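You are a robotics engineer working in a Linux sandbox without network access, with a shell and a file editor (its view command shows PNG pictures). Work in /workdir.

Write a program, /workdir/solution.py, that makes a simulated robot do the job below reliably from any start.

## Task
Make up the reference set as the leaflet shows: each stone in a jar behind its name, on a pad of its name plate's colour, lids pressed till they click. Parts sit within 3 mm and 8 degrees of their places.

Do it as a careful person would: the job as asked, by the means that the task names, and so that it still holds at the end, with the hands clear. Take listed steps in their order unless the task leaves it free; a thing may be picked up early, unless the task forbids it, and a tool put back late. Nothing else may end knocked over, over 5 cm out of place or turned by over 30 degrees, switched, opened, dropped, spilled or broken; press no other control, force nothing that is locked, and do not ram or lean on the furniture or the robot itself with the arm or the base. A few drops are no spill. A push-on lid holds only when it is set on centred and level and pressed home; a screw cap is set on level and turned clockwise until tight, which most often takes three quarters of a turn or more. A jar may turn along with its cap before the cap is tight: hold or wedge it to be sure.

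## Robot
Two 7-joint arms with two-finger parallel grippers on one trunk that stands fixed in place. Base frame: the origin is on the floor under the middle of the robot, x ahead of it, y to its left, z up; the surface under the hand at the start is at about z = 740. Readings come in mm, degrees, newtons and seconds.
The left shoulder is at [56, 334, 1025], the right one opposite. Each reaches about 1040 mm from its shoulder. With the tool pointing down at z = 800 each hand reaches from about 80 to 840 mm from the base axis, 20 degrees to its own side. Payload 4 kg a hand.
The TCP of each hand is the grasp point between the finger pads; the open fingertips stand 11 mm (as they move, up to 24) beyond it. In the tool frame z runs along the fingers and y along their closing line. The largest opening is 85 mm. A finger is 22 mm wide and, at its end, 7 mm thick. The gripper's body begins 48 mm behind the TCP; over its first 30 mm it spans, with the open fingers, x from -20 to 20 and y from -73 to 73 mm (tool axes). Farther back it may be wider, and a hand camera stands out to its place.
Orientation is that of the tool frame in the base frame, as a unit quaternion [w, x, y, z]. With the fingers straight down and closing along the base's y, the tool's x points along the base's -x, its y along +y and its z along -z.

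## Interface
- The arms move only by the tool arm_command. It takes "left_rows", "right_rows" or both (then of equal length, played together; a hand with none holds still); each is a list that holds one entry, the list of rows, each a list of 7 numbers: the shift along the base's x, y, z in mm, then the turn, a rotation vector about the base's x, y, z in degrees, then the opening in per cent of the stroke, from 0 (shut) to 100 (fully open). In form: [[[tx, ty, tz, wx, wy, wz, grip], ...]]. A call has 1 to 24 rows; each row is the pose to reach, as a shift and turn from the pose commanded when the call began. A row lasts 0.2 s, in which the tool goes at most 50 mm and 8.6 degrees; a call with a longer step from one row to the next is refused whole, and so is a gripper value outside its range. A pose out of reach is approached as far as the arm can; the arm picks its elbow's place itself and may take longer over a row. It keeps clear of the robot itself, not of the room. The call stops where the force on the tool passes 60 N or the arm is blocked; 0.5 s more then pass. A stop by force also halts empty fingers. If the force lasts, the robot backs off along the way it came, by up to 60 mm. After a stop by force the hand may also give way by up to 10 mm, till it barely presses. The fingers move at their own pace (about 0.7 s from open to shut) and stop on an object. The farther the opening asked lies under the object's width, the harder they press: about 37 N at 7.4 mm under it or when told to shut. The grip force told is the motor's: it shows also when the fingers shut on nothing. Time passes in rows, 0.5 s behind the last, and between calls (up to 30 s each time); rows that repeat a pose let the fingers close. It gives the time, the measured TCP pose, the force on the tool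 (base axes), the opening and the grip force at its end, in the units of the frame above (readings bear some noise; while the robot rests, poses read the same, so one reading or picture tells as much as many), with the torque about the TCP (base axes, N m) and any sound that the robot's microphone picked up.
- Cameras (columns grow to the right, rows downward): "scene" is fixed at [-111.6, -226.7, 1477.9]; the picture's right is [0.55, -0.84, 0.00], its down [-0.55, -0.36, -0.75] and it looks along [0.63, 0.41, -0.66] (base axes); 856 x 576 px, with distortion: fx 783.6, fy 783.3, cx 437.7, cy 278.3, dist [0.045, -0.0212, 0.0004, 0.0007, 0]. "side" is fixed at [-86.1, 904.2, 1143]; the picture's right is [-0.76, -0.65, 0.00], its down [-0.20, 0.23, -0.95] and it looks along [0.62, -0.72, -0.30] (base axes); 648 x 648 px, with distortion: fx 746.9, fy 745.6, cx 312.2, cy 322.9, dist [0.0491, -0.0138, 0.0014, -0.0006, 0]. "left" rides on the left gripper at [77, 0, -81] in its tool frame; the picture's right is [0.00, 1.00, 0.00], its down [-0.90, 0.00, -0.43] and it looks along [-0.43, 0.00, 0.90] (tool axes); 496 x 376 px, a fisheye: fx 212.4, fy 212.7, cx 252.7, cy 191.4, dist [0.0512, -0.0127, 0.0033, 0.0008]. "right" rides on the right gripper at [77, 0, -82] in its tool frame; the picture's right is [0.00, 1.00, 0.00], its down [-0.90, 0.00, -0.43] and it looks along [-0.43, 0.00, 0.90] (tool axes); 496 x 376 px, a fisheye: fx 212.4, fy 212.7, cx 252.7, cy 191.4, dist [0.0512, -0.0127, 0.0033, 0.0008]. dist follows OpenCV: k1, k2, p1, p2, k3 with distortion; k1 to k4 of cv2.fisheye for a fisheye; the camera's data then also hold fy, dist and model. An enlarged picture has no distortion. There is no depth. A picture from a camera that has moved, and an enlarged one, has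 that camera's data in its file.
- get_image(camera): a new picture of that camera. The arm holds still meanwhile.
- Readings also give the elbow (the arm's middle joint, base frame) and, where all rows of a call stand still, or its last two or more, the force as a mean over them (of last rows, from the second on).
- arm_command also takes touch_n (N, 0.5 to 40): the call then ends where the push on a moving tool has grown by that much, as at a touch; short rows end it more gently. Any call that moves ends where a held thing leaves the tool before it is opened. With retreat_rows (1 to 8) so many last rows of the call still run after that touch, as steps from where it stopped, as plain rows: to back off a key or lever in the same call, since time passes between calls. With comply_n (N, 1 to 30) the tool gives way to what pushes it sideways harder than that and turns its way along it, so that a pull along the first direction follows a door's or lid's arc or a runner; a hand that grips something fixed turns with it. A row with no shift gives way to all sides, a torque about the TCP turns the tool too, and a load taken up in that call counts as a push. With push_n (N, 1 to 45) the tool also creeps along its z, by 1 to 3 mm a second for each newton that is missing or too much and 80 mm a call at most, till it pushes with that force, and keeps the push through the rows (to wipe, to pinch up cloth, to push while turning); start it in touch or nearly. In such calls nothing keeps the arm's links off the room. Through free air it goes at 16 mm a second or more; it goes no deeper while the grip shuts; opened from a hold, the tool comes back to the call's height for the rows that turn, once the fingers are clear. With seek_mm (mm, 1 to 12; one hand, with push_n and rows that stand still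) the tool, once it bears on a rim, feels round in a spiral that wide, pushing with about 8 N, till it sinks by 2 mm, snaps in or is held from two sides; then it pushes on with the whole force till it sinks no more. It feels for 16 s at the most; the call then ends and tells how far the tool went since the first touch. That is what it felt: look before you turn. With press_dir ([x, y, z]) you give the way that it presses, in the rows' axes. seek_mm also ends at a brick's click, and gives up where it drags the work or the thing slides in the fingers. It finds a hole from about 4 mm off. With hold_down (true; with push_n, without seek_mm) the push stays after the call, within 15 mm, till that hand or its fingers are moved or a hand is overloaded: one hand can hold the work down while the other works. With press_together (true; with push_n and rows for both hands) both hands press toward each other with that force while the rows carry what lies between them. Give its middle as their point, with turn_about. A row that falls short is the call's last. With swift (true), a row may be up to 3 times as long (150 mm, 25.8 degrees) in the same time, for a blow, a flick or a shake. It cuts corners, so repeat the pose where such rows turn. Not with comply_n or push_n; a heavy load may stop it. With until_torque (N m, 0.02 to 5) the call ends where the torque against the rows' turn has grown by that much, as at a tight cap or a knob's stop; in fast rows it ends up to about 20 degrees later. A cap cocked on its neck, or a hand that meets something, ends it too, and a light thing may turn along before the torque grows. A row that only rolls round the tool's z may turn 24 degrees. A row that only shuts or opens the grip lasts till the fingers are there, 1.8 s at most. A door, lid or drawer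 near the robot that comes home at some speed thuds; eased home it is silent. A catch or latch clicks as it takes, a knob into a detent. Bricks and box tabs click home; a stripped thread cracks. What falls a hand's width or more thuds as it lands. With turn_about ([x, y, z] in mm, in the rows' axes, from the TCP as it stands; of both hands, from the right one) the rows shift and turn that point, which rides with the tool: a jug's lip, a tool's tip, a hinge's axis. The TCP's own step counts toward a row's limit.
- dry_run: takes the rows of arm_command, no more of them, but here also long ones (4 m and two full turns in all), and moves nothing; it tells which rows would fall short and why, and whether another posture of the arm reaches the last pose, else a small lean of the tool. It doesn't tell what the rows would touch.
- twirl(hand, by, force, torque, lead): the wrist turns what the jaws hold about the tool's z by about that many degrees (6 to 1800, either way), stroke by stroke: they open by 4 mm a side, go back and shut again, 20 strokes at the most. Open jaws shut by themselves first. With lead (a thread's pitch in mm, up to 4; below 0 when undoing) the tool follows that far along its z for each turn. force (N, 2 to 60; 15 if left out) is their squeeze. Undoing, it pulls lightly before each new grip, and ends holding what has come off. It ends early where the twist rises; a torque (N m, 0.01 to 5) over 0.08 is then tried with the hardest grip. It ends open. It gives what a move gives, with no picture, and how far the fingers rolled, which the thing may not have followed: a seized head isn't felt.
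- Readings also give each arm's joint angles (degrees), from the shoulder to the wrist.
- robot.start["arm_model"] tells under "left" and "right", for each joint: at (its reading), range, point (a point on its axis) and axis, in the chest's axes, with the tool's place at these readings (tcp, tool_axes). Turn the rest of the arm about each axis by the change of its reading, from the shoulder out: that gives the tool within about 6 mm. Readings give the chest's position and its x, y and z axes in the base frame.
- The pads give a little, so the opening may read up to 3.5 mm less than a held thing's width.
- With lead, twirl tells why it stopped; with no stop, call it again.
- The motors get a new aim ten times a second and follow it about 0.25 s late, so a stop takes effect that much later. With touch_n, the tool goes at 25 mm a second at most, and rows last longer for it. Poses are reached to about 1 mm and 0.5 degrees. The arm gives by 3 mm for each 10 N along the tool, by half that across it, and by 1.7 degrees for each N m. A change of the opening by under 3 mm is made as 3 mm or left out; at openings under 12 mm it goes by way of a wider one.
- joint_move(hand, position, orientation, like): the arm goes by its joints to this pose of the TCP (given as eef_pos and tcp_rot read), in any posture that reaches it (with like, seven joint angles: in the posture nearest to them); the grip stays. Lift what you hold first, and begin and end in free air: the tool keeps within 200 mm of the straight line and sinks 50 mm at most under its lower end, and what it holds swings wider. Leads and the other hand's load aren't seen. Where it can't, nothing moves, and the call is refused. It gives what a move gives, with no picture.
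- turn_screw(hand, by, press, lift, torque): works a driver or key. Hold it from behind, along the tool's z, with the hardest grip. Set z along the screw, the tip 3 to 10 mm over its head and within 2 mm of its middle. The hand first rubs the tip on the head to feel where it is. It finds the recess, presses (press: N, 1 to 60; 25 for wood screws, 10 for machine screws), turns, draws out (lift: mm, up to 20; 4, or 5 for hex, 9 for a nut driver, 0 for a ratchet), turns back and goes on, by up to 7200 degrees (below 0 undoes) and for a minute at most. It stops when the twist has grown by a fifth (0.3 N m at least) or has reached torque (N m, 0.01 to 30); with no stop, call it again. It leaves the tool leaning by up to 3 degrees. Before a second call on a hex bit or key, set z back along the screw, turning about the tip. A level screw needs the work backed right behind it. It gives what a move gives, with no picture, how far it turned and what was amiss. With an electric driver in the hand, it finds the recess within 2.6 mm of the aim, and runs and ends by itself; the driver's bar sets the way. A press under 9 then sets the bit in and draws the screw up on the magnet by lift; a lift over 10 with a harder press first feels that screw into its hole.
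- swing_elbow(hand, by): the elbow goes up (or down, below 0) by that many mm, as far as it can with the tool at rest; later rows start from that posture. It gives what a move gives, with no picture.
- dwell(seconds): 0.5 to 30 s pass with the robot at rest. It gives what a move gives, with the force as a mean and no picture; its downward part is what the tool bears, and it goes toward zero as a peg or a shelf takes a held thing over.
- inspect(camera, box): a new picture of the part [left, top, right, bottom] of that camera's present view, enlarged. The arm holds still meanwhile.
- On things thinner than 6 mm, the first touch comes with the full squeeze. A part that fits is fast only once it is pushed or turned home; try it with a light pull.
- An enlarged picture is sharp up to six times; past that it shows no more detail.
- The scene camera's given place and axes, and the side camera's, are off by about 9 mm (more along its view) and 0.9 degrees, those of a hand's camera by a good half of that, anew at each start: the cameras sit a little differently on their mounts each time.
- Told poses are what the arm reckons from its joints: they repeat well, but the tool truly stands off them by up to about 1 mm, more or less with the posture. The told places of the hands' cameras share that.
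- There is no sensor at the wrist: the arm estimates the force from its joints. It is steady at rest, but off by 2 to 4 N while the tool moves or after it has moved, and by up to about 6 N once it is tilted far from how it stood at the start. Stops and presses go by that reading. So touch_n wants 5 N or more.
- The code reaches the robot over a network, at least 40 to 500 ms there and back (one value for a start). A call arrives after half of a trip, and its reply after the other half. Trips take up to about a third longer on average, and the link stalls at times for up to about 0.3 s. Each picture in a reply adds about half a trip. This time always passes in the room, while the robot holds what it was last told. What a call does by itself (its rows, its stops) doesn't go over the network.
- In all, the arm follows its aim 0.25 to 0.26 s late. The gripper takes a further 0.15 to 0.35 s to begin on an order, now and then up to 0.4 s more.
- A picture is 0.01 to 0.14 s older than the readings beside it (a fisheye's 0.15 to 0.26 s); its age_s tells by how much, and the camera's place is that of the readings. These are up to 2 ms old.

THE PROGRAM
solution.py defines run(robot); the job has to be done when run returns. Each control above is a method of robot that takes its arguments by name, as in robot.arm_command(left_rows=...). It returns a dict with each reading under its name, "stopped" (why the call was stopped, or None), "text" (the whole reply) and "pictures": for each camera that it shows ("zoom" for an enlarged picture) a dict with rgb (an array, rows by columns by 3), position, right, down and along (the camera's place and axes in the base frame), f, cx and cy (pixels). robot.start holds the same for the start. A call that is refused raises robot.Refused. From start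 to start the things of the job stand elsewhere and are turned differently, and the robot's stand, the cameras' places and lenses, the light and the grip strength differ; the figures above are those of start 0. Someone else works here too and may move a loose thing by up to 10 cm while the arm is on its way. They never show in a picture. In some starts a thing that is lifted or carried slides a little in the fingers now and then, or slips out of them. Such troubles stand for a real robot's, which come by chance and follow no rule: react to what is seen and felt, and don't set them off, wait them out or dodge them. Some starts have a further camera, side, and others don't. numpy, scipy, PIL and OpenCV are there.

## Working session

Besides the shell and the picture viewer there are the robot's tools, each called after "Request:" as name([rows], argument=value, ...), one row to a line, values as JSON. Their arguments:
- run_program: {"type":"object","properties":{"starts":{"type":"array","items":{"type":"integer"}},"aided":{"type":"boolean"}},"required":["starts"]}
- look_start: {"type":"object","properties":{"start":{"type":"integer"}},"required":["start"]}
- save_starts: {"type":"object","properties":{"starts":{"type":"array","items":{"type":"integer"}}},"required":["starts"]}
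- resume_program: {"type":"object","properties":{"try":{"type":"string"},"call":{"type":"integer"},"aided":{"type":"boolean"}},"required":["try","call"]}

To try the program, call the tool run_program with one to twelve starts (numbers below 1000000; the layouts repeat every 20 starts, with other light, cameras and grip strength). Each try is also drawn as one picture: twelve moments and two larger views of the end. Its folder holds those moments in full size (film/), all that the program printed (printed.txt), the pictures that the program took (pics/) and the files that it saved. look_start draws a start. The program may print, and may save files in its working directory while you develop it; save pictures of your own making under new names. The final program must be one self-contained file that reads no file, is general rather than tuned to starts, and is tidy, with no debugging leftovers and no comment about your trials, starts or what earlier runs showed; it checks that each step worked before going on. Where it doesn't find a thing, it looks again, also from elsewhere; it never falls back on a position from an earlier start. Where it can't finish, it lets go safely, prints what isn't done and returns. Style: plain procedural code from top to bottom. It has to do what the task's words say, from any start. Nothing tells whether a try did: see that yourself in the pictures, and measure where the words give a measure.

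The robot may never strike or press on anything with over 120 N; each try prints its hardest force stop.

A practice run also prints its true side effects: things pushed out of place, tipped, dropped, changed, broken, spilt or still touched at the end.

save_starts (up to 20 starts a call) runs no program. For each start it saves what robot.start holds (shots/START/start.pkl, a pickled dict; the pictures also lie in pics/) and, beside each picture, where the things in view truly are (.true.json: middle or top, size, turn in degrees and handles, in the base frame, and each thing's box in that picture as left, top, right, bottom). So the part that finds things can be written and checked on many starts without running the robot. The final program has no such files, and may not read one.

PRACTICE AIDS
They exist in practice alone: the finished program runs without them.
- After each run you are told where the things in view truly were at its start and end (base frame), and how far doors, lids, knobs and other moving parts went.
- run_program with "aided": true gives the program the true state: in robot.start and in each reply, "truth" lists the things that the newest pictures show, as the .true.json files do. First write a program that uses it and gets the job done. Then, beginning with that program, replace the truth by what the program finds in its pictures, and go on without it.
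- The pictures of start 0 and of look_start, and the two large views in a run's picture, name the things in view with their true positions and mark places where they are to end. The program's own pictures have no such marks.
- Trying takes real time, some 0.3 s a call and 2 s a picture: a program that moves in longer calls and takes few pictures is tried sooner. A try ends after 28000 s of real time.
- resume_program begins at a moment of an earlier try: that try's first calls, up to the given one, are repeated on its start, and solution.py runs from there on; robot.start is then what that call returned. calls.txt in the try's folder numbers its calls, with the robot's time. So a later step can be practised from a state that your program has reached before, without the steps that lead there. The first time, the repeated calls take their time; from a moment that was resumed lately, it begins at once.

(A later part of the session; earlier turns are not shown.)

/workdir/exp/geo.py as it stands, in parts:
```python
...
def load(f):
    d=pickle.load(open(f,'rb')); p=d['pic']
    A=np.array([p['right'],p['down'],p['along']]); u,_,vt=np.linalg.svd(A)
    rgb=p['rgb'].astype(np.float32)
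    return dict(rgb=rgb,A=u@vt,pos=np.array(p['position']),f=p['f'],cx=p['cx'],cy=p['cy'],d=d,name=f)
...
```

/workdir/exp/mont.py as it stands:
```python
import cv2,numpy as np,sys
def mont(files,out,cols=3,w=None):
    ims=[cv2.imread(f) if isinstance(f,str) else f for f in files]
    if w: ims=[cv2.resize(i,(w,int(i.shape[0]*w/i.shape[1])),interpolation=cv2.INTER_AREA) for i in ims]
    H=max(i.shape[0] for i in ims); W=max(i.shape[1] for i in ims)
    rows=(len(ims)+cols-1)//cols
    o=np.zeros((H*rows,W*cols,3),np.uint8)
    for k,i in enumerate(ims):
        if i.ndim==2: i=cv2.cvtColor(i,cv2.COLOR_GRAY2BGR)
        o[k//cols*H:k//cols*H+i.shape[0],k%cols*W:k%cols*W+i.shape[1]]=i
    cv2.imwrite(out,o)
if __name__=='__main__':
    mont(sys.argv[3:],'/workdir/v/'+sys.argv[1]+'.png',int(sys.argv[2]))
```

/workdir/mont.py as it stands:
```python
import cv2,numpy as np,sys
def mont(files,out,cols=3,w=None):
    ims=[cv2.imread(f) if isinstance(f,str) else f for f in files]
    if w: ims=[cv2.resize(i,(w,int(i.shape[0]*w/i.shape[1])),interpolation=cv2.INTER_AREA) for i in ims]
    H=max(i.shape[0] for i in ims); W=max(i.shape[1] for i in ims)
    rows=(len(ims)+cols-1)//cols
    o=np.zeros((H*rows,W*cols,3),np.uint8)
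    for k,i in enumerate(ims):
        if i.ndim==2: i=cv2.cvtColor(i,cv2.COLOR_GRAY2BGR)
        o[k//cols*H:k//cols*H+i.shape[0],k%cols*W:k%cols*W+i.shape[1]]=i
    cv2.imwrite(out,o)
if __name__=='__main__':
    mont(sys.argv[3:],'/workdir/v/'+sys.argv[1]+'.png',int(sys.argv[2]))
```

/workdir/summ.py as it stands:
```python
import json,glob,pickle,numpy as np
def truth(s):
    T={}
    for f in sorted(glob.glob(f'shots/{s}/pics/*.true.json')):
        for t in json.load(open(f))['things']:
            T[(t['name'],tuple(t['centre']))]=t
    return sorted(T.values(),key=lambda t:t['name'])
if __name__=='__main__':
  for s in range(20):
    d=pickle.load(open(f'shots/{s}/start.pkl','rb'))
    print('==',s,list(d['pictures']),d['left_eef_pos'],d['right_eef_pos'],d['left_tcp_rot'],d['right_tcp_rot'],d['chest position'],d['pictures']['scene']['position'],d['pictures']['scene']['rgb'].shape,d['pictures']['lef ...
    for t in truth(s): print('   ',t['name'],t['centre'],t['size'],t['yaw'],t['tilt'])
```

```bash
cd /workdir; cat runs/007_start0/log.txt
```

```text
== [500.1 150.  829.5]
[0, 0, 0] (0, 0, 0) moved [-0.2  0.   0. ] [-0.16 -0.28 -0.11] at [499.9 150.  829.5] [-0.   -0.23] F [0.0, 1.8, 1.2] dt 1.3
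[0, 0, 0] (0, 0, 0) moved [0. 0. 0.] [0. 0. 0.] at [499.9 150.  829.5] [-0.   -0.23] F [-0.2, 1.6, 1.1] dt 1.1
[0.3, 0, 0] (0, 0, 0) moved [0. 0. 0.] [0. 0. 0.] at [499.9 150.  829.5] [-0.   -0.23] F [-0.1, 1.4, 1.0] dt 1.2
[0.3, 0, 0] (0, 0, 0) moved [0. 0. 0.] [0. 0. 0.] at [499.9 150.  829.5] [-0.   -0.23] F [-0.3, 1.7, 1.1] dt 1.1
[0.3, 0, 0] (0, 0, 0) moved [ 0.7 -0.3  0.3] [0. 0. 0.] at [500.6 149.7 829.8] [-0.   -0.23] F [-0.5, 1.7, 0.7] dt 1.3
[0.3, 0, 0] (0, 0, 0) moved [0.1 0.1 0.2] [0. 0. 0.] at [500.7 149.8 830. ] [-0.   -0.23] F [-0.6, 1.5, 0.5] dt 1.2
[0.3, 0, 0] (0, 0, 0) moved [0. 0. 0.] [0. 0. 0.] at [500.7 149.8 830. ] [-0.   -0.23] F [-0.5, 1.9, 0.6] dt 1.1
[-0.3, 0, 0] (0, 0, 0) moved [0. 0. 0.] [0. 0. 0.] at [500.7 149.8 830. ] [-0.   -0.23] F [-0.5, 1.5, 0.7] dt 1.2
[-0.3, 0, 0] (0, 0, 0) moved [0. 0. 0.] [0. 0. 0.] at [500.7 149.8 830. ] [-0.   -0.23] F [-0.8, 1.5, 0.5] dt 1.1
[-0.3, 0, 0] (0, 0, 0) moved [0. 0. 0.] [0. 0. 0.] at [500.7 149.8 830. ] [-0.   -0.23] F [-0.6, 1.5, 0.6] dt 1.1
[-0.3, 0, 0] (0, 0, 0) moved [0. 0. 0.] [0. 0. 0.] at [500.7 149.8 830. ] [-0.   -0.23] F [-0.3, 1.7, 0.5] dt 1.1
[-0.3, 0, 0] (0, 0, 0) moved [-0.6 -0.3 -0.3] [0. 0. 0.] at [500.1 149.5 829.7] [-0.   -0.23] F [0.2, 1.0, 0.7] dt 1.2
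[-0.3, 0, 0] (0, 0, 0) moved [0.  0.  0.1] [0. 0. 0.] at [500.1 149.5 829.8] [-0.   -0.23] F [0.3, 1.1, 0.4] dt 1.2
[0, 0.3, 0] (0, 0, 0) moved [-0.9  0.7  0.1] [0. 0. 0.] at [499.2 150.2 829.9] [-0.   -0.23] F [-0.1, 1.6, 1.0] dt 1.2
[0, 0.3, 0] (0, 0, 0) moved [ 0.  -0.1  0. ] [0. 0. 0.] at [499.2 150.1 829.9] [-0.   -0.23] F [0.1, 1.5, 1.0] dt 1.2
[0, 0.3, 0] (0, 0, 0) moved [ 0.9  0.7 -0.1] [0. 0. 0.] at [500.1 150.8 829.8] [-0.   -0.23] F [-0.1, 1.9, 1.7] dt 1.1
[0, 0.3, 0] (0, 0, 0) moved [ 0.  -0.1 -0.1] [0. 0. 0.] at [500.1 150.7 829.7] [-0.   -0.23] F [-0.1, 1.9, 1.6] dt 1.2
[0, -0.3, 0] (0, 0, 0) moved [0.  0.  0.1] [0. 0. 0.] at [500.1 150.7 829.8] [-0.   -0.23] F [0.1, 2.1, 1.7] dt 1.2
[0, -0.3, 0] (0, 0, 0) moved [0. 0. 0.] [0. 0. 0.] at [500.1 150.7 829.8] [-0.   -0.23] F [-0.1, 2.0, 1.6] dt 1.2
[0, -0.3, 0] (0, 0, 0) moved [-0.8 -0.4  0. ] [0. 0. 0.] at [499.3 150.3 829.8] [-0.   -0.23] F [-0.1, 0.8, 1.4] dt 1.0
[0, -0.3, 0] (0, 0, 0) moved [0.  0.1 0.1] [0. 0. 0.] at [499.3 150.4 829.9] [-0.   -0.23] F [-0.1, 0.7, 1.3] dt 1.2
[0, -0.3, 0] (0, 0, 0) moved [ 0.6 -1.1 -0.2] [0. 0. 0.] at [499.9 149.3 829.7] [-0.   -0.23] F [-0.4, 0.4, 2.1] dt 1.1
[0, 0, -5] (0, 0, 0) moved [ 0.1  0.4 -5.1] [0. 0. 0.] at [500.  149.7 824.6] [-0.   -0.23] F [-1.3, 1.0, 0.7] dt 1.3
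[0, 0, -5] (0, 0, 0) moved [-0.5 -0.6 -4.7] [0. 0. 0.] at [499.5 149.1 819.9] [-0.   -0.23] F [1.0, 1.6, 0.9] dt 1.4
[0, 0, -5] (0, 0, 0) moved [-0.2  0.4 -5.6] [-0.03  0.11  0.  ] at [499.3 149.5 814.3] [-0.   -0.12] F [-0.6, 1.4, 0.4] dt 1.5
[0, 0, -5] (0, 0, 0) moved [ 0.   0.2 -4.4] [ 0.    0.   -0.14] at [499.3 149.7 809.9] [-0.   -0.12] F [-0.7, 0.7, -0.2] dt 1.4
[0, 0, 20] (0, 0, 0) moved [-0.1  0.  19.7] [ 0.03 -0.11  0.14] at [499.2 149.7 829.6] [-0.   -0.23] F [-0.9, 0.6, 0.9] dt 1.5
[0, 0, -5] (0, 0, 0) moved [ 0.3  0.3 -5. ] [0. 0. 0.] at [499.5 150.  824.6] [-0.   -0.23] F [-0.4, 1.0, 1.1] dt 1.4
[0, 0, -5] (0, 0, 0) moved [ 0.2 -0.1 -4.7] [0. 0. 0.] at [499.7 149.9 819.9] [-0.   -0.23] F [-0.1, 1.7, 0.4] dt 1.4
[0, 0, -5] (0, 0, 0) moved [-0.3 -0.1 -5.1] [0. 0. 0.] at [499.4 149.8 814.8] [-0.   -0.23] F [1.7, 0.7, 0.8] dt 1.3
[0, 0, -5] (0, 0, 0) moved [ 0.3 -0.2 -5. ] [ 0.    0.   -0.14] at [499.7 149.6 809.8] [-0.   -0.23] F [-0.9, 1.0, 0.8] dt 1.4
[0, 0, 20] (0, 0, 0) moved [-0.3  0.6 20.2] [-0.   -0.    0.14] at [499.4 150.2 830. ] [-0.   -0.23] F [-1.0, 2.5, -1.1] dt 1.5
[0, 0, 0] [0.3, 0, 0] moved [ 0.2 -0.1 -0.3] [0. 0. 0.] at [499.6 150.1 829.7] [-0.   -0.23] F [-1.0, 2.4, -0.9] dt 1.1
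[0, 0, 0] [0.3, 0, 0] moved [ 0.1 -0.1  0.1] [0.38 0.34 0.  ] at [499.7 150.  829.8] [0.46 0.  ] F [-0.2, 1.0, -1.1] dt 1.1
[0, 0, 0] [0.3, 0, 0] moved [-0.3 -0.1 -0.2] [ 0.23 -0.41 -0.  ] at [499.4 149.9 829.6] [ 0.58 -0.46] F [-0.6, 0.8, 0.7] dt 1.1
[0, 0, 0] [-0.3, 0, 0] moved [0.1 0.  0.1] [0. 0. 0.] at [499.5 149.9 829.7] [ 0.58 -0.46] F [-0.3, 0.9, 0.7] dt 1.2
[0, 0, 0] [-0.3, 0, 0] moved [0.1 0.1 0.1] [-0.12  0.44  0.  ] at [499.6 150.  829.8] [0.58 0.  ] F [-1.5, 0.8, 0.4] dt 1.1
[0, 0, 0] [-0.3, 0, 0] moved [-0.2  0.1 -0.1] [-0.52 -0.26 -0.  ] at [499.4 150.1 829.7] [-0.   -0.12] F [-1.3, 0.4, 0.2] dt 1.1
[30, 0, 0] (0, 0, 0) moved [30.4 -0.8 -0.1] [-0.03  0.11  0.  ] at [529.8 149.3 829.6] [-0.  0.] F [-1.7, 1.4, 0.3] dt 1.1
[-30, 0, 0] (0, 0, 0) moved [-30.6   0.5   0.5] [ 0.09 -0.33 -0.  ] at [499.2 149.8 830.1] [-0.   -0.35] F [0.5, 1.6, 0.2] dt 1.1
[0, 30, 0] (0, 0, 0) moved [ 0.2 29.8  0.1] [-0.03  0.11  0.  ] at [499.4 179.6 830.2] [-0.   -0.23] F [-0.4, 1.2, 0.9] dt 1.3
[0, -30, 0] (0, 0, 0) moved [  0.3 -29.   -0.7] [0.08 0.14 0.  ] at [499.7 150.6 829.5] [ 0.12 -0.12] F [1.3, 1.4, 0.8] dt 1.3
[0, 0, 30] (0, 0, 0) moved [ 0.3 -1.2 30.3] [-0.08 -0.14 -0.  ] at [500.  149.4 859.8] [-0.   -0.23] F [-1.2, 2.1, 0.5] dt 1.2
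[0, 0, -30] (0, 0, 0) moved [ -0.5   0.4 -30. ] [-0.03  0.11  0.  ] at [499.5 149.8 829.8] [-0.   -0.12] F [0.2, 0.3, 0.1] dt 1.2
[0, 0, 30] (0, 0, 0) moved [ 0.1 -0.3 30.2] [ 0.03 -0.11 -0.  ] at [499.6 149.5 860. ] [-0.   -0.23] F [-0.4, 1.3, 0.6] dt 1.1
[0, 0, -30] (0, 0, 0) moved [  0.   -0.1 -30.5] [-0.03  0.11  0.  ] at [499.6 149.4 829.5] [-0.   -0.12] F [-1.1, 0.1, 0.5] dt 1.1
== [6.199e+02 4.000e-01 8.300e+02]
[0, 0, 0] (0, 0, 0) moved [ 0.  -0.1  0.2] [0. 0. 0.] at [6.199e+02 3.000e-01 8.302e+02] [-0.    0.14] F [-1.1, 1.3, -1.0] dt 1.1
[0, 0, 0] (0, 0, 0) moved [0. 0. 0.] [0. 0. 0.] at [6.199e+02 3.000e-01 8.302e+02] [-0.    0.14] F [-1.2, 1.4, -1.1] dt 1.3
[0.3, 0, 0] (0, 0, 0) moved [0. 0. 0.] [0. 0. 0.] at [6.199e+02 3.000e-01 8.302e+02] [-0.    0.14] F [-1.3, 1.5, -1.1] dt 1.0
[0.3, 0, 0] (0, 0, 0) moved [ 0.7  0.6 -0.1] [0. 0. 0.] at [620.6   0.9 830.1] [-0.    0.14] F [-1.2, 0.6, -0.4] dt 1.2
[0.3, 0, 0] (0, 0, 0) moved [ 0.5 -0.9  0. ] [0. 0. 0.] at [621.1   0.  830.1] [-0.    0.14] F [-1.7, 1.4, 0.2] dt 1.1
[0.3, 0, 0] (0, 0, 0) moved [0.1 0.  0. ] [0. 0. 0.] at [621.2   0.  830.1] [-0.    0.14] F [-1.5, 1.4, 0.6] dt 1.1
[0.3, 0, 0] (0, 0, 0) moved [0. 0. 0.] [0. 0. 0.] at [621.2   0.  830.1] [-0.    0.14] F [-2.0, 1.3, 0.5] dt 1.2
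[-0.3, 0, 0] (0, 0, 0) moved [0. 0. 0.] [0. 0. 0.] at [621.2   0.  830.1] [-0.    0.14] F [-1.8, 1.4, 0.5] dt 1.2
[-0.3, 0, 0] (0, 0, 0) moved [0. 0. 0.] [0. 0. 0.] at [621.2   0.  830.1] [-0.    0.14] F [-1.7, 1.4, 0.2] dt 1.1
[-0.3, 0, 0] (0, 0, 0) moved [0. 0. 0.] [0. 0. 0.] at [621.2   0.  830.1] [-0.    0.14] F [-1.6, 1.4, 0.5] dt 1.2
[-0.3, 0, 0] (0, 0, 0) moved [-1.1  0.3  0.3] [-0.16 -0.04  0.  ] at [6.201e+02 3.000e-01 8.304e+02] [-0.14  0.28] F [-0.6, 1.3, 0.5] dt 1.1
[-0.3, 0, 0] (0, 0, 0) moved [-0.1  0.2 -0.2] [ 0.16  0.04 -0.  ] at [6.200e+02 5.000e-01 8.302e+02] [-0.    0.14] F [-0.9, 1.0, 0.4] dt 1.2
[-0.3, 0, 0] (0, 0, 0) moved [0. 0. 0.] [0. 0. 0.] at [6.200e+02 5.000e-01 8.302e+02] [-0.    0.14] F [-0.6, 1.2, 0.5] dt 1.1
[0, 0.3, 0] (0, 0, 0) moved [0. 0. 0.] [0. 0. 0.] at [6.200e+02 5.000e-01 8.302e+02] [-0.    0.14] F [-0.9, 1.1, 0.6] dt 1.2
[0, 0.3, 0] (0, 0, 0) moved [0. 0. 0.] [0. 0. 0.] at [6.200e+02 5.000e-01 8.302e+02] [-0.    0.14] F [-0.6, 1.0, 0.2] dt 1.1
[0, 0.3, 0] (0, 0, 0) moved [-0.6  0.8  0. ] [0. 0. 0.] at [619.4   1.3 830.2] [-0.    0.14] F [-1.2, 0.5, 0.4] dt 1.1
[0, 0.3, 0] (0, 0, 0) moved [ 0.  -0.1 -0.1] [0. 0. 0.] at [619.4   1.2 830.1] [-0.    0.14] F [-0.9, 0.4, 0.6] dt 1.3
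[0, -0.3, 0] (0, 0, 0) moved [0. 0. 0.] [0. 0. 0.] at [619.4   1.2 830.1] [-0.    0.14] F [-1.1, 0.5, 0.4] dt 1.1
[0, -0.3, 0] (0, 0, 0) moved [-0.1  0.   0. ] [0. 0. 0.] at [619.3   1.2 830.1] [-0.    0.14] F [-0.8, 0.1, 0.4] dt 1.1
[0, -0.3, 0] (0, 0, 0) moved [ 0.6 -0.8 -0.2] [0. 0. 0.] at [6.199e+02 4.000e-01 8.299e+02] [-0.    0.14] F [-1.3, 2.1, 0.7] dt 1.1
[0, -0.3, 0] (0, 0, 0) moved [0.1 0.1 0.2] [0. 0. 0.] at [6.200e+02 5.000e-01 8.301e+02] [-0.    0.14] F [-0.9, 2.2, 0.5] dt 1.2
[0, -0.3, 0] (0, 0, 0) moved [ 0.   0.  -0.1] [0. 0. 0.] at [6.2e+02 5.0e-01 8.3e+02] [-0.    0.14] F [-1.0, 2.0, 0.5] dt 1.1
[0, 0, -5] (0, 0, 0) moved [ 0.3 -0.4 -4.7] [0. 0. 0.] at [6.203e+02 1.000e-01 8.253e+02] [-0.    0.14] F [-1.8, 1.9, 1.5] dt 1.3
[0, 0, -5] (0, 0, 0) moved [ 0.   0.  -4.9] [0. 0. 0.] at [6.203e+02 1.000e-01 8.204e+02] [-0.    0.14] F [-0.8, 0.8, 0.7] dt 1.4
[0, 0, -5] (0, 0, 0) moved [-0.1  0.2 -5.8] [0. 0. 0.] at [6.202e+02 3.000e-01 8.146e+02] [-0.    0.14] F [-0.4, 1.7, 1.8] dt 1.3
[0, 0, -5] (0, 0, 0) moved [ 0.5 -0.4 -4.2] [0. 0. 0.] at [ 6.207e+02 -1.000e-01  8.104e+02] [-0.    0.14] F [-1.0, 1.6, 1.3] dt 1.3
[0, 0, 20] (0, 0, 0) moved [-1.  -0.4 20.6] [-0.16 -0.04  0.  ] at [ 6.197e+02 -5.000e-01  8.310e+02] [-0.14  0.28] F [-1.1, 1.0, -0.4] dt 1.5
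[0, 0, -5] (0, 0, 0) moved [ 0.2  0.  -5.8] [ 0.16  0.04 -0.  ] at [ 6.199e+02 -5.000e-01  8.252e+02] [-0.    0.14] F [-1.8, 1.1, 0.6] dt 1.3
[0, 0, -5] (0, 0, 0) moved [ 0.4  1.1 -4.6] [0. 0. 0.] at [6.203e+02 6.000e-01 8.206e+02] [-0.    0.14] F [-1.6, 1.3, 1.1] dt 1.4
[0, 0, -5] (0, 0, 0) moved [-0.3 -0.6 -4.9] [0. 0. 0.] at [620.    0.  815.7] [-0.    0.14] F [-0.2, 1.1, 1.1] dt 1.4
[0, 0, -5] (0, 0, 0) moved [ 0.  -0.3 -5.5] [0. 0. 0.] at [ 6.200e+02 -3.000e-01  8.102e+02] [-0.    0.14] F [-0.1, 1.4, 0.6] dt 1.4
[0, 0, 20] (0, 0, 0) moved [ 0.1  0.5 20.6] [-0.16 -0.04  0.  ] at [6.201e+02 2.000e-01 8.308e+02] [-0.14  0.28] F [-0.8, 0.6, 0.0] dt 1.3
[0, 0, 0] [0.3, 0, 0] moved [-0.9 -0.9 -0.7] [ 0.61 -0.09  0.  ] at [ 6.192e+02 -7.000e-01  8.301e+02] [ 0.14 -0.42] F [0.5, 1.0, 0.7] dt 1.1
[0, 0, 0] [0.3, 0, 0] moved [0.7 0.4 0.1] [-0.1   0.06  0.06] at [ 6.199e+02 -3.000e-01  8.302e+02] [ 0.14 -0.28] F [0.2, 1.8, 0.7] dt 1.2
[0, 0, 0] [0.3, 0, 0] moved [ 0.1 -0.4  0. ] [0.47 0.13 0.  ] at [ 6.200e+02 -7.000e-01  8.302e+02] [ 0.55 -0.69] F [-0.6, 2.3, 0.8] dt 1.1
[0, 0, 0] [-0.3, 0, 0] moved [-0.1  0.3  0. ] [0. 0. 0.] at [ 6.199e+02 -4.000e-01  8.302e+02] [ 0.55 -0.69] F [-0.7, 2.3, 0.9] dt 1.2
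[0, 0, 0] [-0.3, 0, 0] moved [-0.1  0.3  0. ] [-0.47 -0.13 -0.  ] at [ 6.198e+02 -1.000e-01  8.302e+02] [ 0.14 -0.28] F [-0.4, 2.1, 0.3] dt 1.1
[0, 0, 0] [-0.3, 0, 0] moved [0.  0.1 0. ] [0. 0. 0.] at [619.8  -0.  830.2] [ 0.14 -0.28] F [-0.5, 2.1, 0.1] dt 1.2
[30, 0, 0] (0, 0, 0) moved [29.4 -0.2 -0.3] [-0.26  0.02 -0.06] at [ 6.492e+02 -2.000e-01  8.299e+02] [-0.  0.] F [-0.9, -0.3, -0.2] dt 1.3
[-30, 0, 0] (0, 0, 0) moved [-29.3   0.5   1. ] [-0.02 -0.26  0.06] at [6.199e+02 3.000e-01 8.309e+02] [-0.28 -0.14] F [-1.0, 1.4, 0.7] dt 1.2
[0, 30, 0] (0, 0, 0) moved [-0.2 29.8 -0.3] [-0.2   0.11 -0.  ] at [619.7  30.1 830.6] [-0.28  0.14] F [0.4, 1.0, 0.3] dt 1.2
[0, -30, 0] (0, 0, 0) moved [  0.4 -30.1  -0.4] [0. 0. 0.] at [620.1   0.  830.2] [-0.28  0.14] F [-1.2, 1.4, 1.0] dt 1.9
[0, 0, 30] (0, 0, 0) moved [-0.3  0.1 30.8] [0. 0. 0.] at [6.198e+02 1.000e-01 8.610e+02] [-0.28  0.14] F [0.4, 1.4, 0.3] dt 1.2
[0, 0, -30] (0, 0, 0) moved [ -0.2  -0.4 -31.1] [0. 0. 0.] at [ 6.196e+02 -3.000e-01  8.299e+02] [-0.28  0.14] F [0.1, 1.9, 0.7] dt 1.9
[0, 0, 30] (0, 0, 0) moved [ 0.3 -0.4 29.9] [ 0.06  0.1  -0.  ] at [ 6.199e+02 -7.000e-01  8.598e+02] [-0.14  0.14] F [0.8, 0.6, 0.1] dt 1.1
[0, 0, -30] (0, 0, 0) moved [ -0.3   0.9 -29.6] [0. 0. 0.] at [6.196e+02 2.000e-01 8.302e+02] [-0.14  0.14] F [-0.5, 2.2, 0.9] dt 1.4
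```

```bash
cd /workdir; df -h . | tail -1; du -sh runs/*; ls runs/006_start1/pics | head; cat runs/006_start1/pics/$(ls runs/006_start1/pics | grep json | sed -n 6p); cat runs/005_start0/printed.txt | cut -c1-260 | tail -32
```

```text
/dev/vda        252G  1.8G   80G   3% /
18M	runs/002_start0
23M	runs/003_start0
45M	runs/004_start0
38M	runs/005_start0
26M	runs/006_start1
26M	runs/006_start18
24M	runs/006_start3
28M	runs/006_start9
5.6M	runs/007_start0
000_left.json
000_left.png
000_right.json
000_right.png
000_scene.json
000_scene.png
000_side.json
000_side.png
003_zoom.json
003_zoom.png
{"position": [559.4, 489.7, 1080.1], "right": [0.0019, 1.0, -0.0006], "down": [0.9049, -0.0015, 0.4257], "along": [0.4257, -0.0014, -0.9049], "f": 391.5, "cx": 248.5, "cy": 464.1, "age_s": 0.199}      truth jar lid [400.0, -41.0, 810.0] -127.0 0
over t 335.1 p [480.4 295.7 829.5] rv [-0.12  0.12 59.33] F [-0.1, 1.7, 0.5] gap 45.2 gf 34.8 stop None
      truth jar lid [481.0, 296.0, 810.0] -65.0 0
near t 337.0 p [480.7 295.6 824.8] rv [-0.    0.   58.57] F [-0.8, 2.1, 0.5] gap 45.2 gf 35.3 stop None
      want [480.6 295.7] 804.8574257425743
touch t 340.5 p [480.6 295.4 804.4] rv [-0.    0.   58.67] F [-0.9, 1.4, 1.4] gap 45.2 gf 35.3 stop stopped in row 11 (left hand): the force on the tool changed by as much as was asked; the commanded pose now lies on the row's line, as far along as the tool go
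      truth jar lid [481.0, 296.0, 785.0] -65.0 0
      text: ["stopped in row 11 (left hand): the force on the tool changed by as much as was asked; the commanded pose now lies on the row's line, as far along as the tool got"]
seek t 358.1 p [478.7 296.9 804. ] rv [-0.72 -0.48 59.9 ] F [2.7, -2.5, 9.6] gap 45.2 gf 35.4 stop None
      text: ['the left tool went since the first touch: [-2.4, 1.6, 0.1]']
      truth jar lid [479.0, 297.0, 785.0] -64.0 1
open t 360.6 p [478.9 296.8 804.4] rv [-0.6  -0.36 59.9 ] F [-1.0, 1.6, 1.4] gap 54.4 gf 0.1 stop None
      text: []
      truth jar lid [479.0, 297.0, 785.0] -64.0 0
== lid [588.0, -79.0, 752.0] 1
at t 369.7 p [588.1 -79.9 771.5] rv [-0.23  0.11  0.23] F [-0.3, 2.0, 1.1] gap 60.4 gf 0.1 stop None
grip t 372.0 p [587.9 -79.9 771.9] rv [-0.23  0.11  0.23] F [-0.4, 2.0, 0.8] gap 45.6 gf 36.0 stop None
lift t 373.5 p [587.5 -79.3 830.5] rv [0.11 0.11 0.23] F [0.8, 0.7, 0.0] gap 45.6 gf 35.7 stop None
      truth jar lid [588.0, -79.0, 810.0] -83.0 0
over t 376.4 p [446.6 240.6 829.7] rv [ 0.12 -0.24 58.98] F [0.6, 0.8, 1.0] gap 45.6 gf 36.1 stop None
      truth jar lid [447.0, 241.0, 810.0] -25.0 0
near t 378.2 p [448.5 239.7 824.4] rv [-0.36  0.24 58.92] F [-0.5, 1.2, 1.2] gap 45.6 gf 36.1 stop None
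      want [448.1 240.1] 804.8574257425743
touch t 381.5 p [447.7 240.2 805.7] rv [-0.36  0.12 58.92] F [0.0, 0.3, 3.9] gap 45.6 gf 35.6 stop stopped in row 11 (left hand): the force on the tool changed by as much as was asked; the commanded pose now lies on the row's line, as far along as the tool got
      truth jar lid [448.0, 241.0, 786.0] -24.0 2
      text: ["stopped in row 11 (left hand): the force on the tool changed by as much as was asked; the commanded pose now lies on the row's line, as far along as the tool got"]
seek t 390.9 p [445.  238.6 799.9] rv [-1.08 -0.72 57.8 ] F [0.1, 2.2, 1.8] gap 45.2 gf 35.2 stop stopped in row 2 (left hand): it sank and bears again, or is held from two sides; the commanded pose is now the measured one
      text: ['the left tool went since the first touch: [-3.0, -1.3, -5.0]', 'heard: snap', 'stopped in row 2 (left hand): it sank and bears again, or is held from two sides; the commanded pose is now the measured one']
      truth jar lid [446.0, 239.0, 784.0] -21.0 1
open t 392.6 p [444.9 238.8 799.9] rv [-1.08 -0.72 57.8 ] F [0.2, 2.3, 1.3] gap 54.4 gf 0.0 stop None
      text: []
      truth jar lid [446.0, 240.0, 784.0] -21.0 0
```

```bash
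cd /workdir; python3 - <<'E'
import pickle,cv2,numpy as np
from mont import mont
ims=[]
for s in (2,9):
    d=pickle.load(open(f'shots/{s}/start.pkl','rb'))
    for c in ('scene','side'): ims.append(d['pictures'][c]['rgb'][...,::-1].copy())
mont(ims,'v/a.png',2)
E
```

```text
(no output)
```

View /workdir/v/a.png

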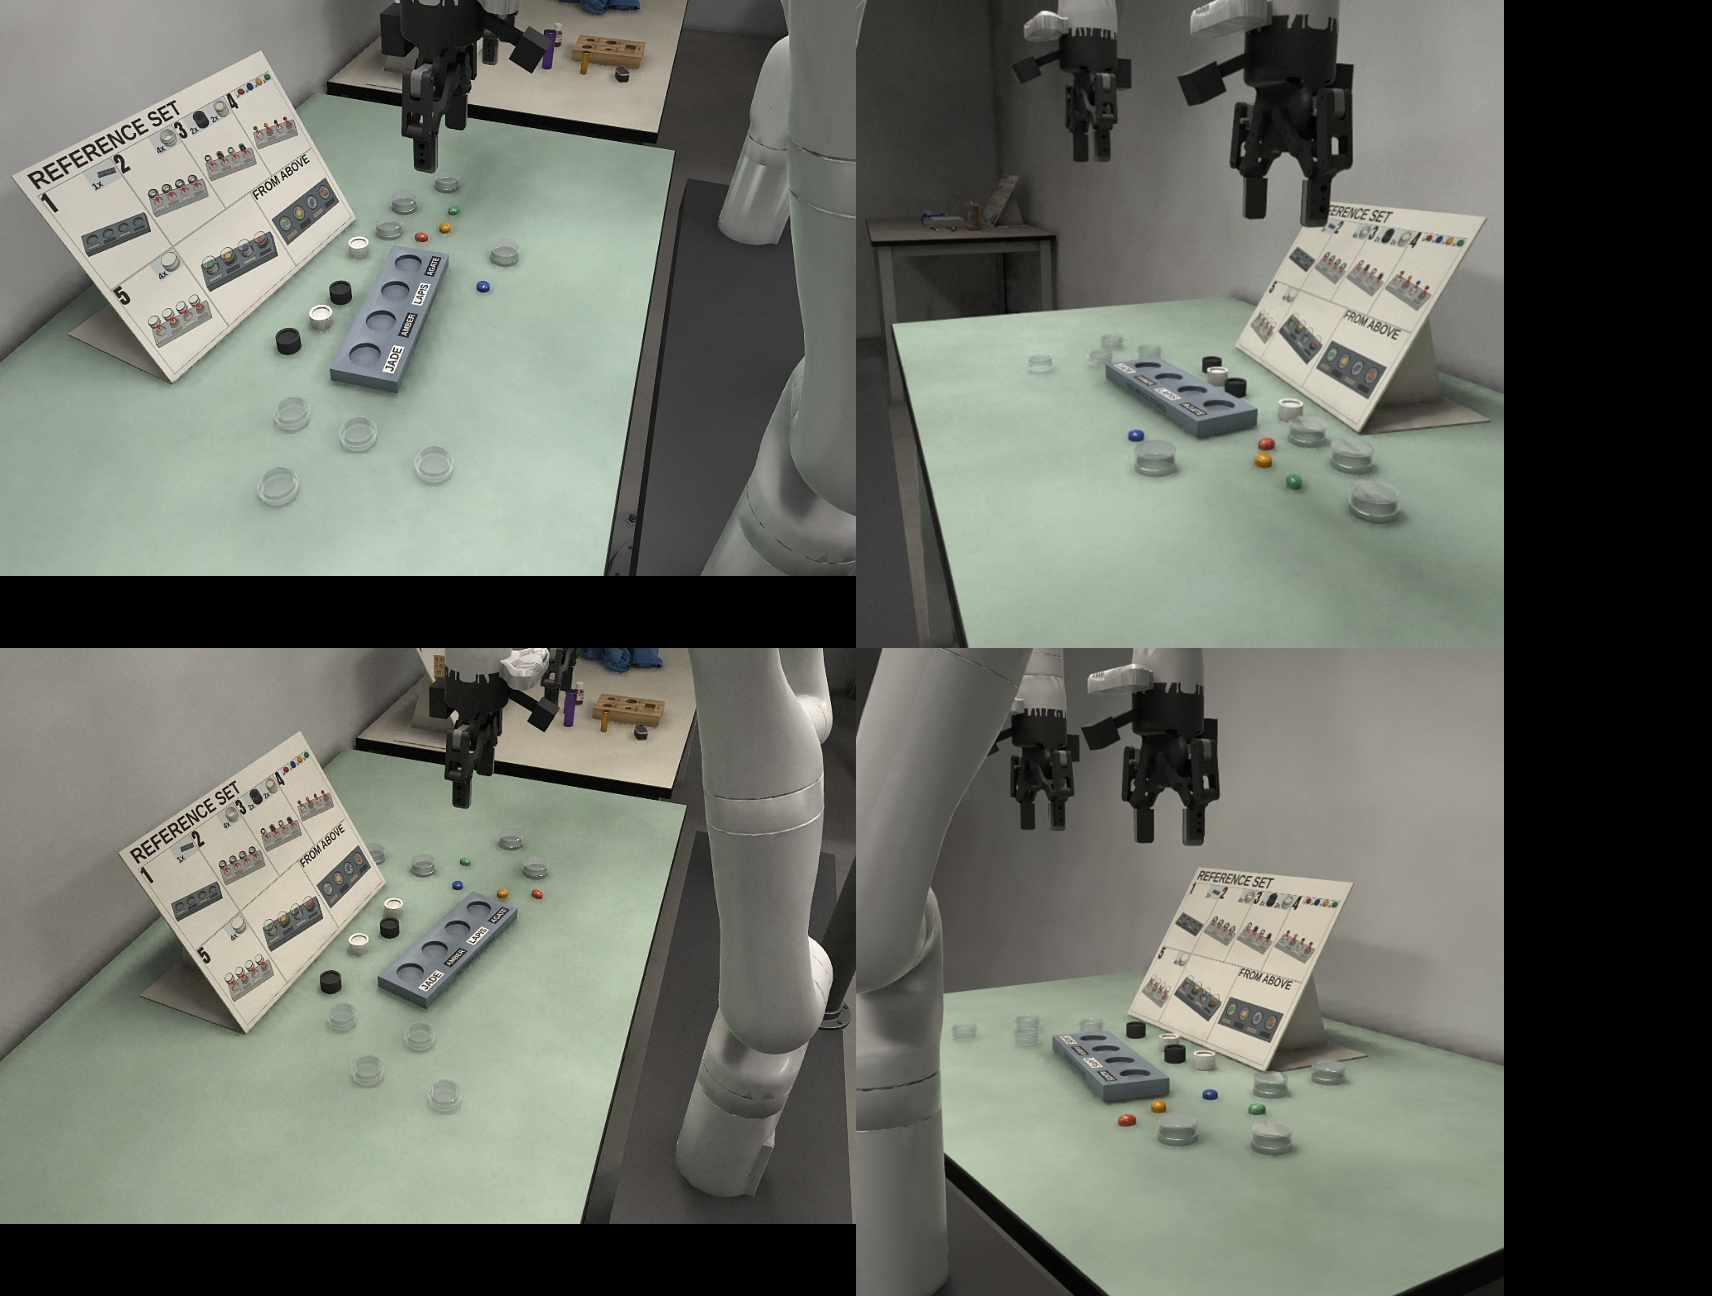

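```bash
cd /workdir; python3 - <<'E'
import pickle,cv2,numpy as np
def ray(p,u):
    K=np.array([[p['f'],0,p['cx']],[0,p['fy'],p['cy']],[0,0,1]])
    x=cv2.undistortPoints(np.array([[u]],float),K,np.array(p['dist']))[0,0]
    d=x[0]*np.array(p['right'])+x[1]*np.array(p['down'])+np.array(p['along']); return np.array(p['position']),d/np.linalg.norm(d)
def tri(rs):
    A=sum(np.eye(3)-np.outer(d,d) for o,d in rs); b=sum((np.eye(3)-np.outer(d,d))@o for o,d in rs); return np.linalg.solve(A,b)
def gr(r): o,d=r; return o+d*(740-o[2])/d[2]
P=pickle.load(open('shots/9/start.pkl','rb'))['pictures']
c={}
for n,a,b in (('TL',(119,204),(342,220)),('TR',(301,83),(497,234)),('BR',(385,234),(413,422)),('BL',(246,385),(271,366))):
    c[n]=tri([ray(P['scene'],a),ray(P['side'],b)]); print(n,c[n].round())
print(np.linalg.norm(c['TL']-c['TR']),np.linalg.norm(c['BL']-c['BR']),c['TL']-c['BL'],c['TR']-c['BR'],gr(ray(P['scene'],(141,348))))
P=pickle.load(open('shots/2/start.pkl','rb'))['pictures']
for n,a,b in (('TR',(261,51),(631,216)),('BR',(355,218),(504,431)),('BL',(173,383),(380,345))):
    c[n]=tri([ray(P['scene'],a),ray(P['side'],b)]); print(n,c[n].round())
print(np.linalg.norm(c['BL']-c['BR']),c['TR']-c['BR'],gr(ray(P['scene'],(69,333))))
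# clearances in all layouts
from summ import truth
R={'gem':22.5,'pad':16,'lid':23,'stone':11}
for s in range(20):
    T=truth(s); H=[t for t in T if 'holder' in t['name']][0]; a=np.radians(H['yaw']); ex=np.array([np.cos(a),np.sin(a)]); ey=np.array([-ex[1],ex[0]])
    Q=[(t['name'],np.array(t['centre'][:2]),[v for k,v in R.items() if k in t['name']][0]) for t in T if t is not H]
    dh=[(round(np.hypot(max(abs((p-H['centre'][:2])@ex)-135,0),max(abs((p-H['centre'][:2])@ey)-45,0))-r),n) for n,p,r in Q]
    dd=[(round(np.linalg.norm(p-q)-r-r2),n,m) for i,(n,p,r) in enumerate(Q) for m,q,r2 in Q[:i]]
    pk=[H['centre'][:2]+k*ex+10*ey for k in(-99,-33,33,99)]
    print(s,min(dh),min(dd),'pocket reach L',[int(np.linalg.norm(p-[56,334])) for p in pk],'R',[int(np.linalg.norm(p-[56,-334])) for p in pk],'left far',sorted([int(np.linalg.norm(p-[56,334])) for n,p,r in Q])[-5:], 'worst',max(int(min(np.linalg.norm(p-[56,334]),np.linalg.norm(p-[56,-334]))) for n,p,r in Q))
E
```

```text
TL [ 838.  333. 1005.]
TR [ 803.  -87. 1007.]
BR [659. -81. 747.]
BL [689. 342. 743.]
421.8896683061773 424.0792657830005 [148.95032872  -8.92982677 261.36405585] [144.6745482   -6.4133637  260.42780402] [892.84127636 318.67718031 740.        ]
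TR [ 838. -142. 1009.]
BR [ 690. -119.  748.]
BL [746. 293. 752.]
416.011518795275 [148.08951963 -22.63079388 260.28545756] [951.09704043 257.35869879 740.        ]
0 (26, 'jar pad') (29, 'jar pad', 'amber stone') pocket reach L [428, 403, 387, 382] R [759, 693, 628, 562] left far [560, 611, 616, 673, 767] worst 661
1 (50, 'jar pad') (22, 'lapis stone', 'jade stone') pocket reach L [583, 517, 452, 386] R [672, 640, 615, 596] left far [678, 688, 710, 740, 790] worst 701
2 (30, 'jar pad') (24, 'amber stone', 'agate stone') pocket reach L [502, 532, 568, 610] R [691, 649, 611, 579] left far [685, 701, 727, 776, 810] worst 650
3 (21, 'jar pad') (22, 'jar lid', 'agate stone') pocket reach L [584, 591, 604, 625] R [867, 820, 775, 733] left far [685, 694, 700, 706, 766] worst 714
4 (30, 'jar pad') (36, 'jar pad', 'gem jar') pocket reach L [342, 395, 451, 510] R [597, 644, 695, 748] left far [669, 693, 714, 777, 807] worst 693
5 (32, 'jar pad') (24, 'jar pad', 'jar pad') pocket reach L [588, 525, 462, 400] R [653, 613, 577, 547] left far [678, 686, 743, 764, 794] worst 686
6 (38, 'amber stone') (21, 'jar lid', 'jar lid') pocket reach L [336, 364, 401, 445] R [665, 612, 561, 514] left far [641, 689, 693, 724, 780] worst 641
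7 (37, 'jar pad') (22, 'gem jar', 'gem jar') pocket reach L [441, 384, 331, 283] R [667, 620, 576, 538] left far [630, 671, 679, 770, 773] worst 633
8 (33, 'jar pad') (24, 'jar pad', 'jar pad') pocket reach L [449, 448, 456, 474] R [518, 584, 649, 715] left far [636, 644, 710, 727, 763] worst 636
9 (36, 'amber stone') (23, 'jar pad', 'jar pad') pocket reach L [497, 510, 531, 559] R [678, 622, 568, 517] left far [654, 659, 723, 760, 819] worst 694
10 (48, 'jar pad') (27, 'lapis stone', 'jar pad') pocket reach L [312, 368, 427, 488] R [602, 644, 689, 738] left far [636, 637, 674, 711, 732] worst 637
11 (66, 'jar pad') (21, 'gem jar', 'gem jar') pocket reach L [505, 459, 420, 387] R [637, 579, 522, 468] left far [654, 685, 710, 723, 784] worst 660
12 (33, 'amber stone') (28, 'jar pad', 'jar pad') pocket reach L [320, 386, 452, 518] R [658, 670, 688, 712] left far [636, 646, 671, 754, 789] worst 719
13 (21, 'gem jar') (27, 'lapis stone', 'jar pad') pocket reach L [392, 421, 458, 501] R [694, 646, 603, 564] left far [621, 662, 720, 737, 790] worst 650
14 (39, 'jar pad') (23, 'jar lid', 'jar lid') pocket reach L [284, 346, 410, 474] R [578, 599, 626, 658] left far [614, 629, 650, 674, 721] worst 627
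15 (44, 'jar pad') (29, 'jar lid', 'jade stone') pocket reach L [435, 397, 367, 347] R [527, 578, 631, 687] left far [616, 668, 673, 707, 773] worst 673
16 (32, 'jar pad') (18, 'lapis stone', 'agate stone') pocket reach L [366, 417, 472, 529] R [524, 566, 613, 662] left far [695, 738, 749, 774, 852] worst 695
17 (22, 'jar pad') (20, 'amber stone', 'agate stone') pocket reach L [557, 497, 439, 384] R [670, 622, 578, 538] left far [632, 644, 644, 700, 723] worst 649
18 (42, 'amber stone') (23, 'jade stone', 'amber stone') pocket reach L [512, 475, 445, 423] R [489, 539, 592, 647] left far [716, 764, 789, 824, 862] worst 708
19 (35, 'lapis stone') (24, 'jar pad', 'jar pad') pocket reach L [469, 489, 516, 550] R [736, 687, 641, 600] left far [637, 647, 674, 676, 783] worst 647
```

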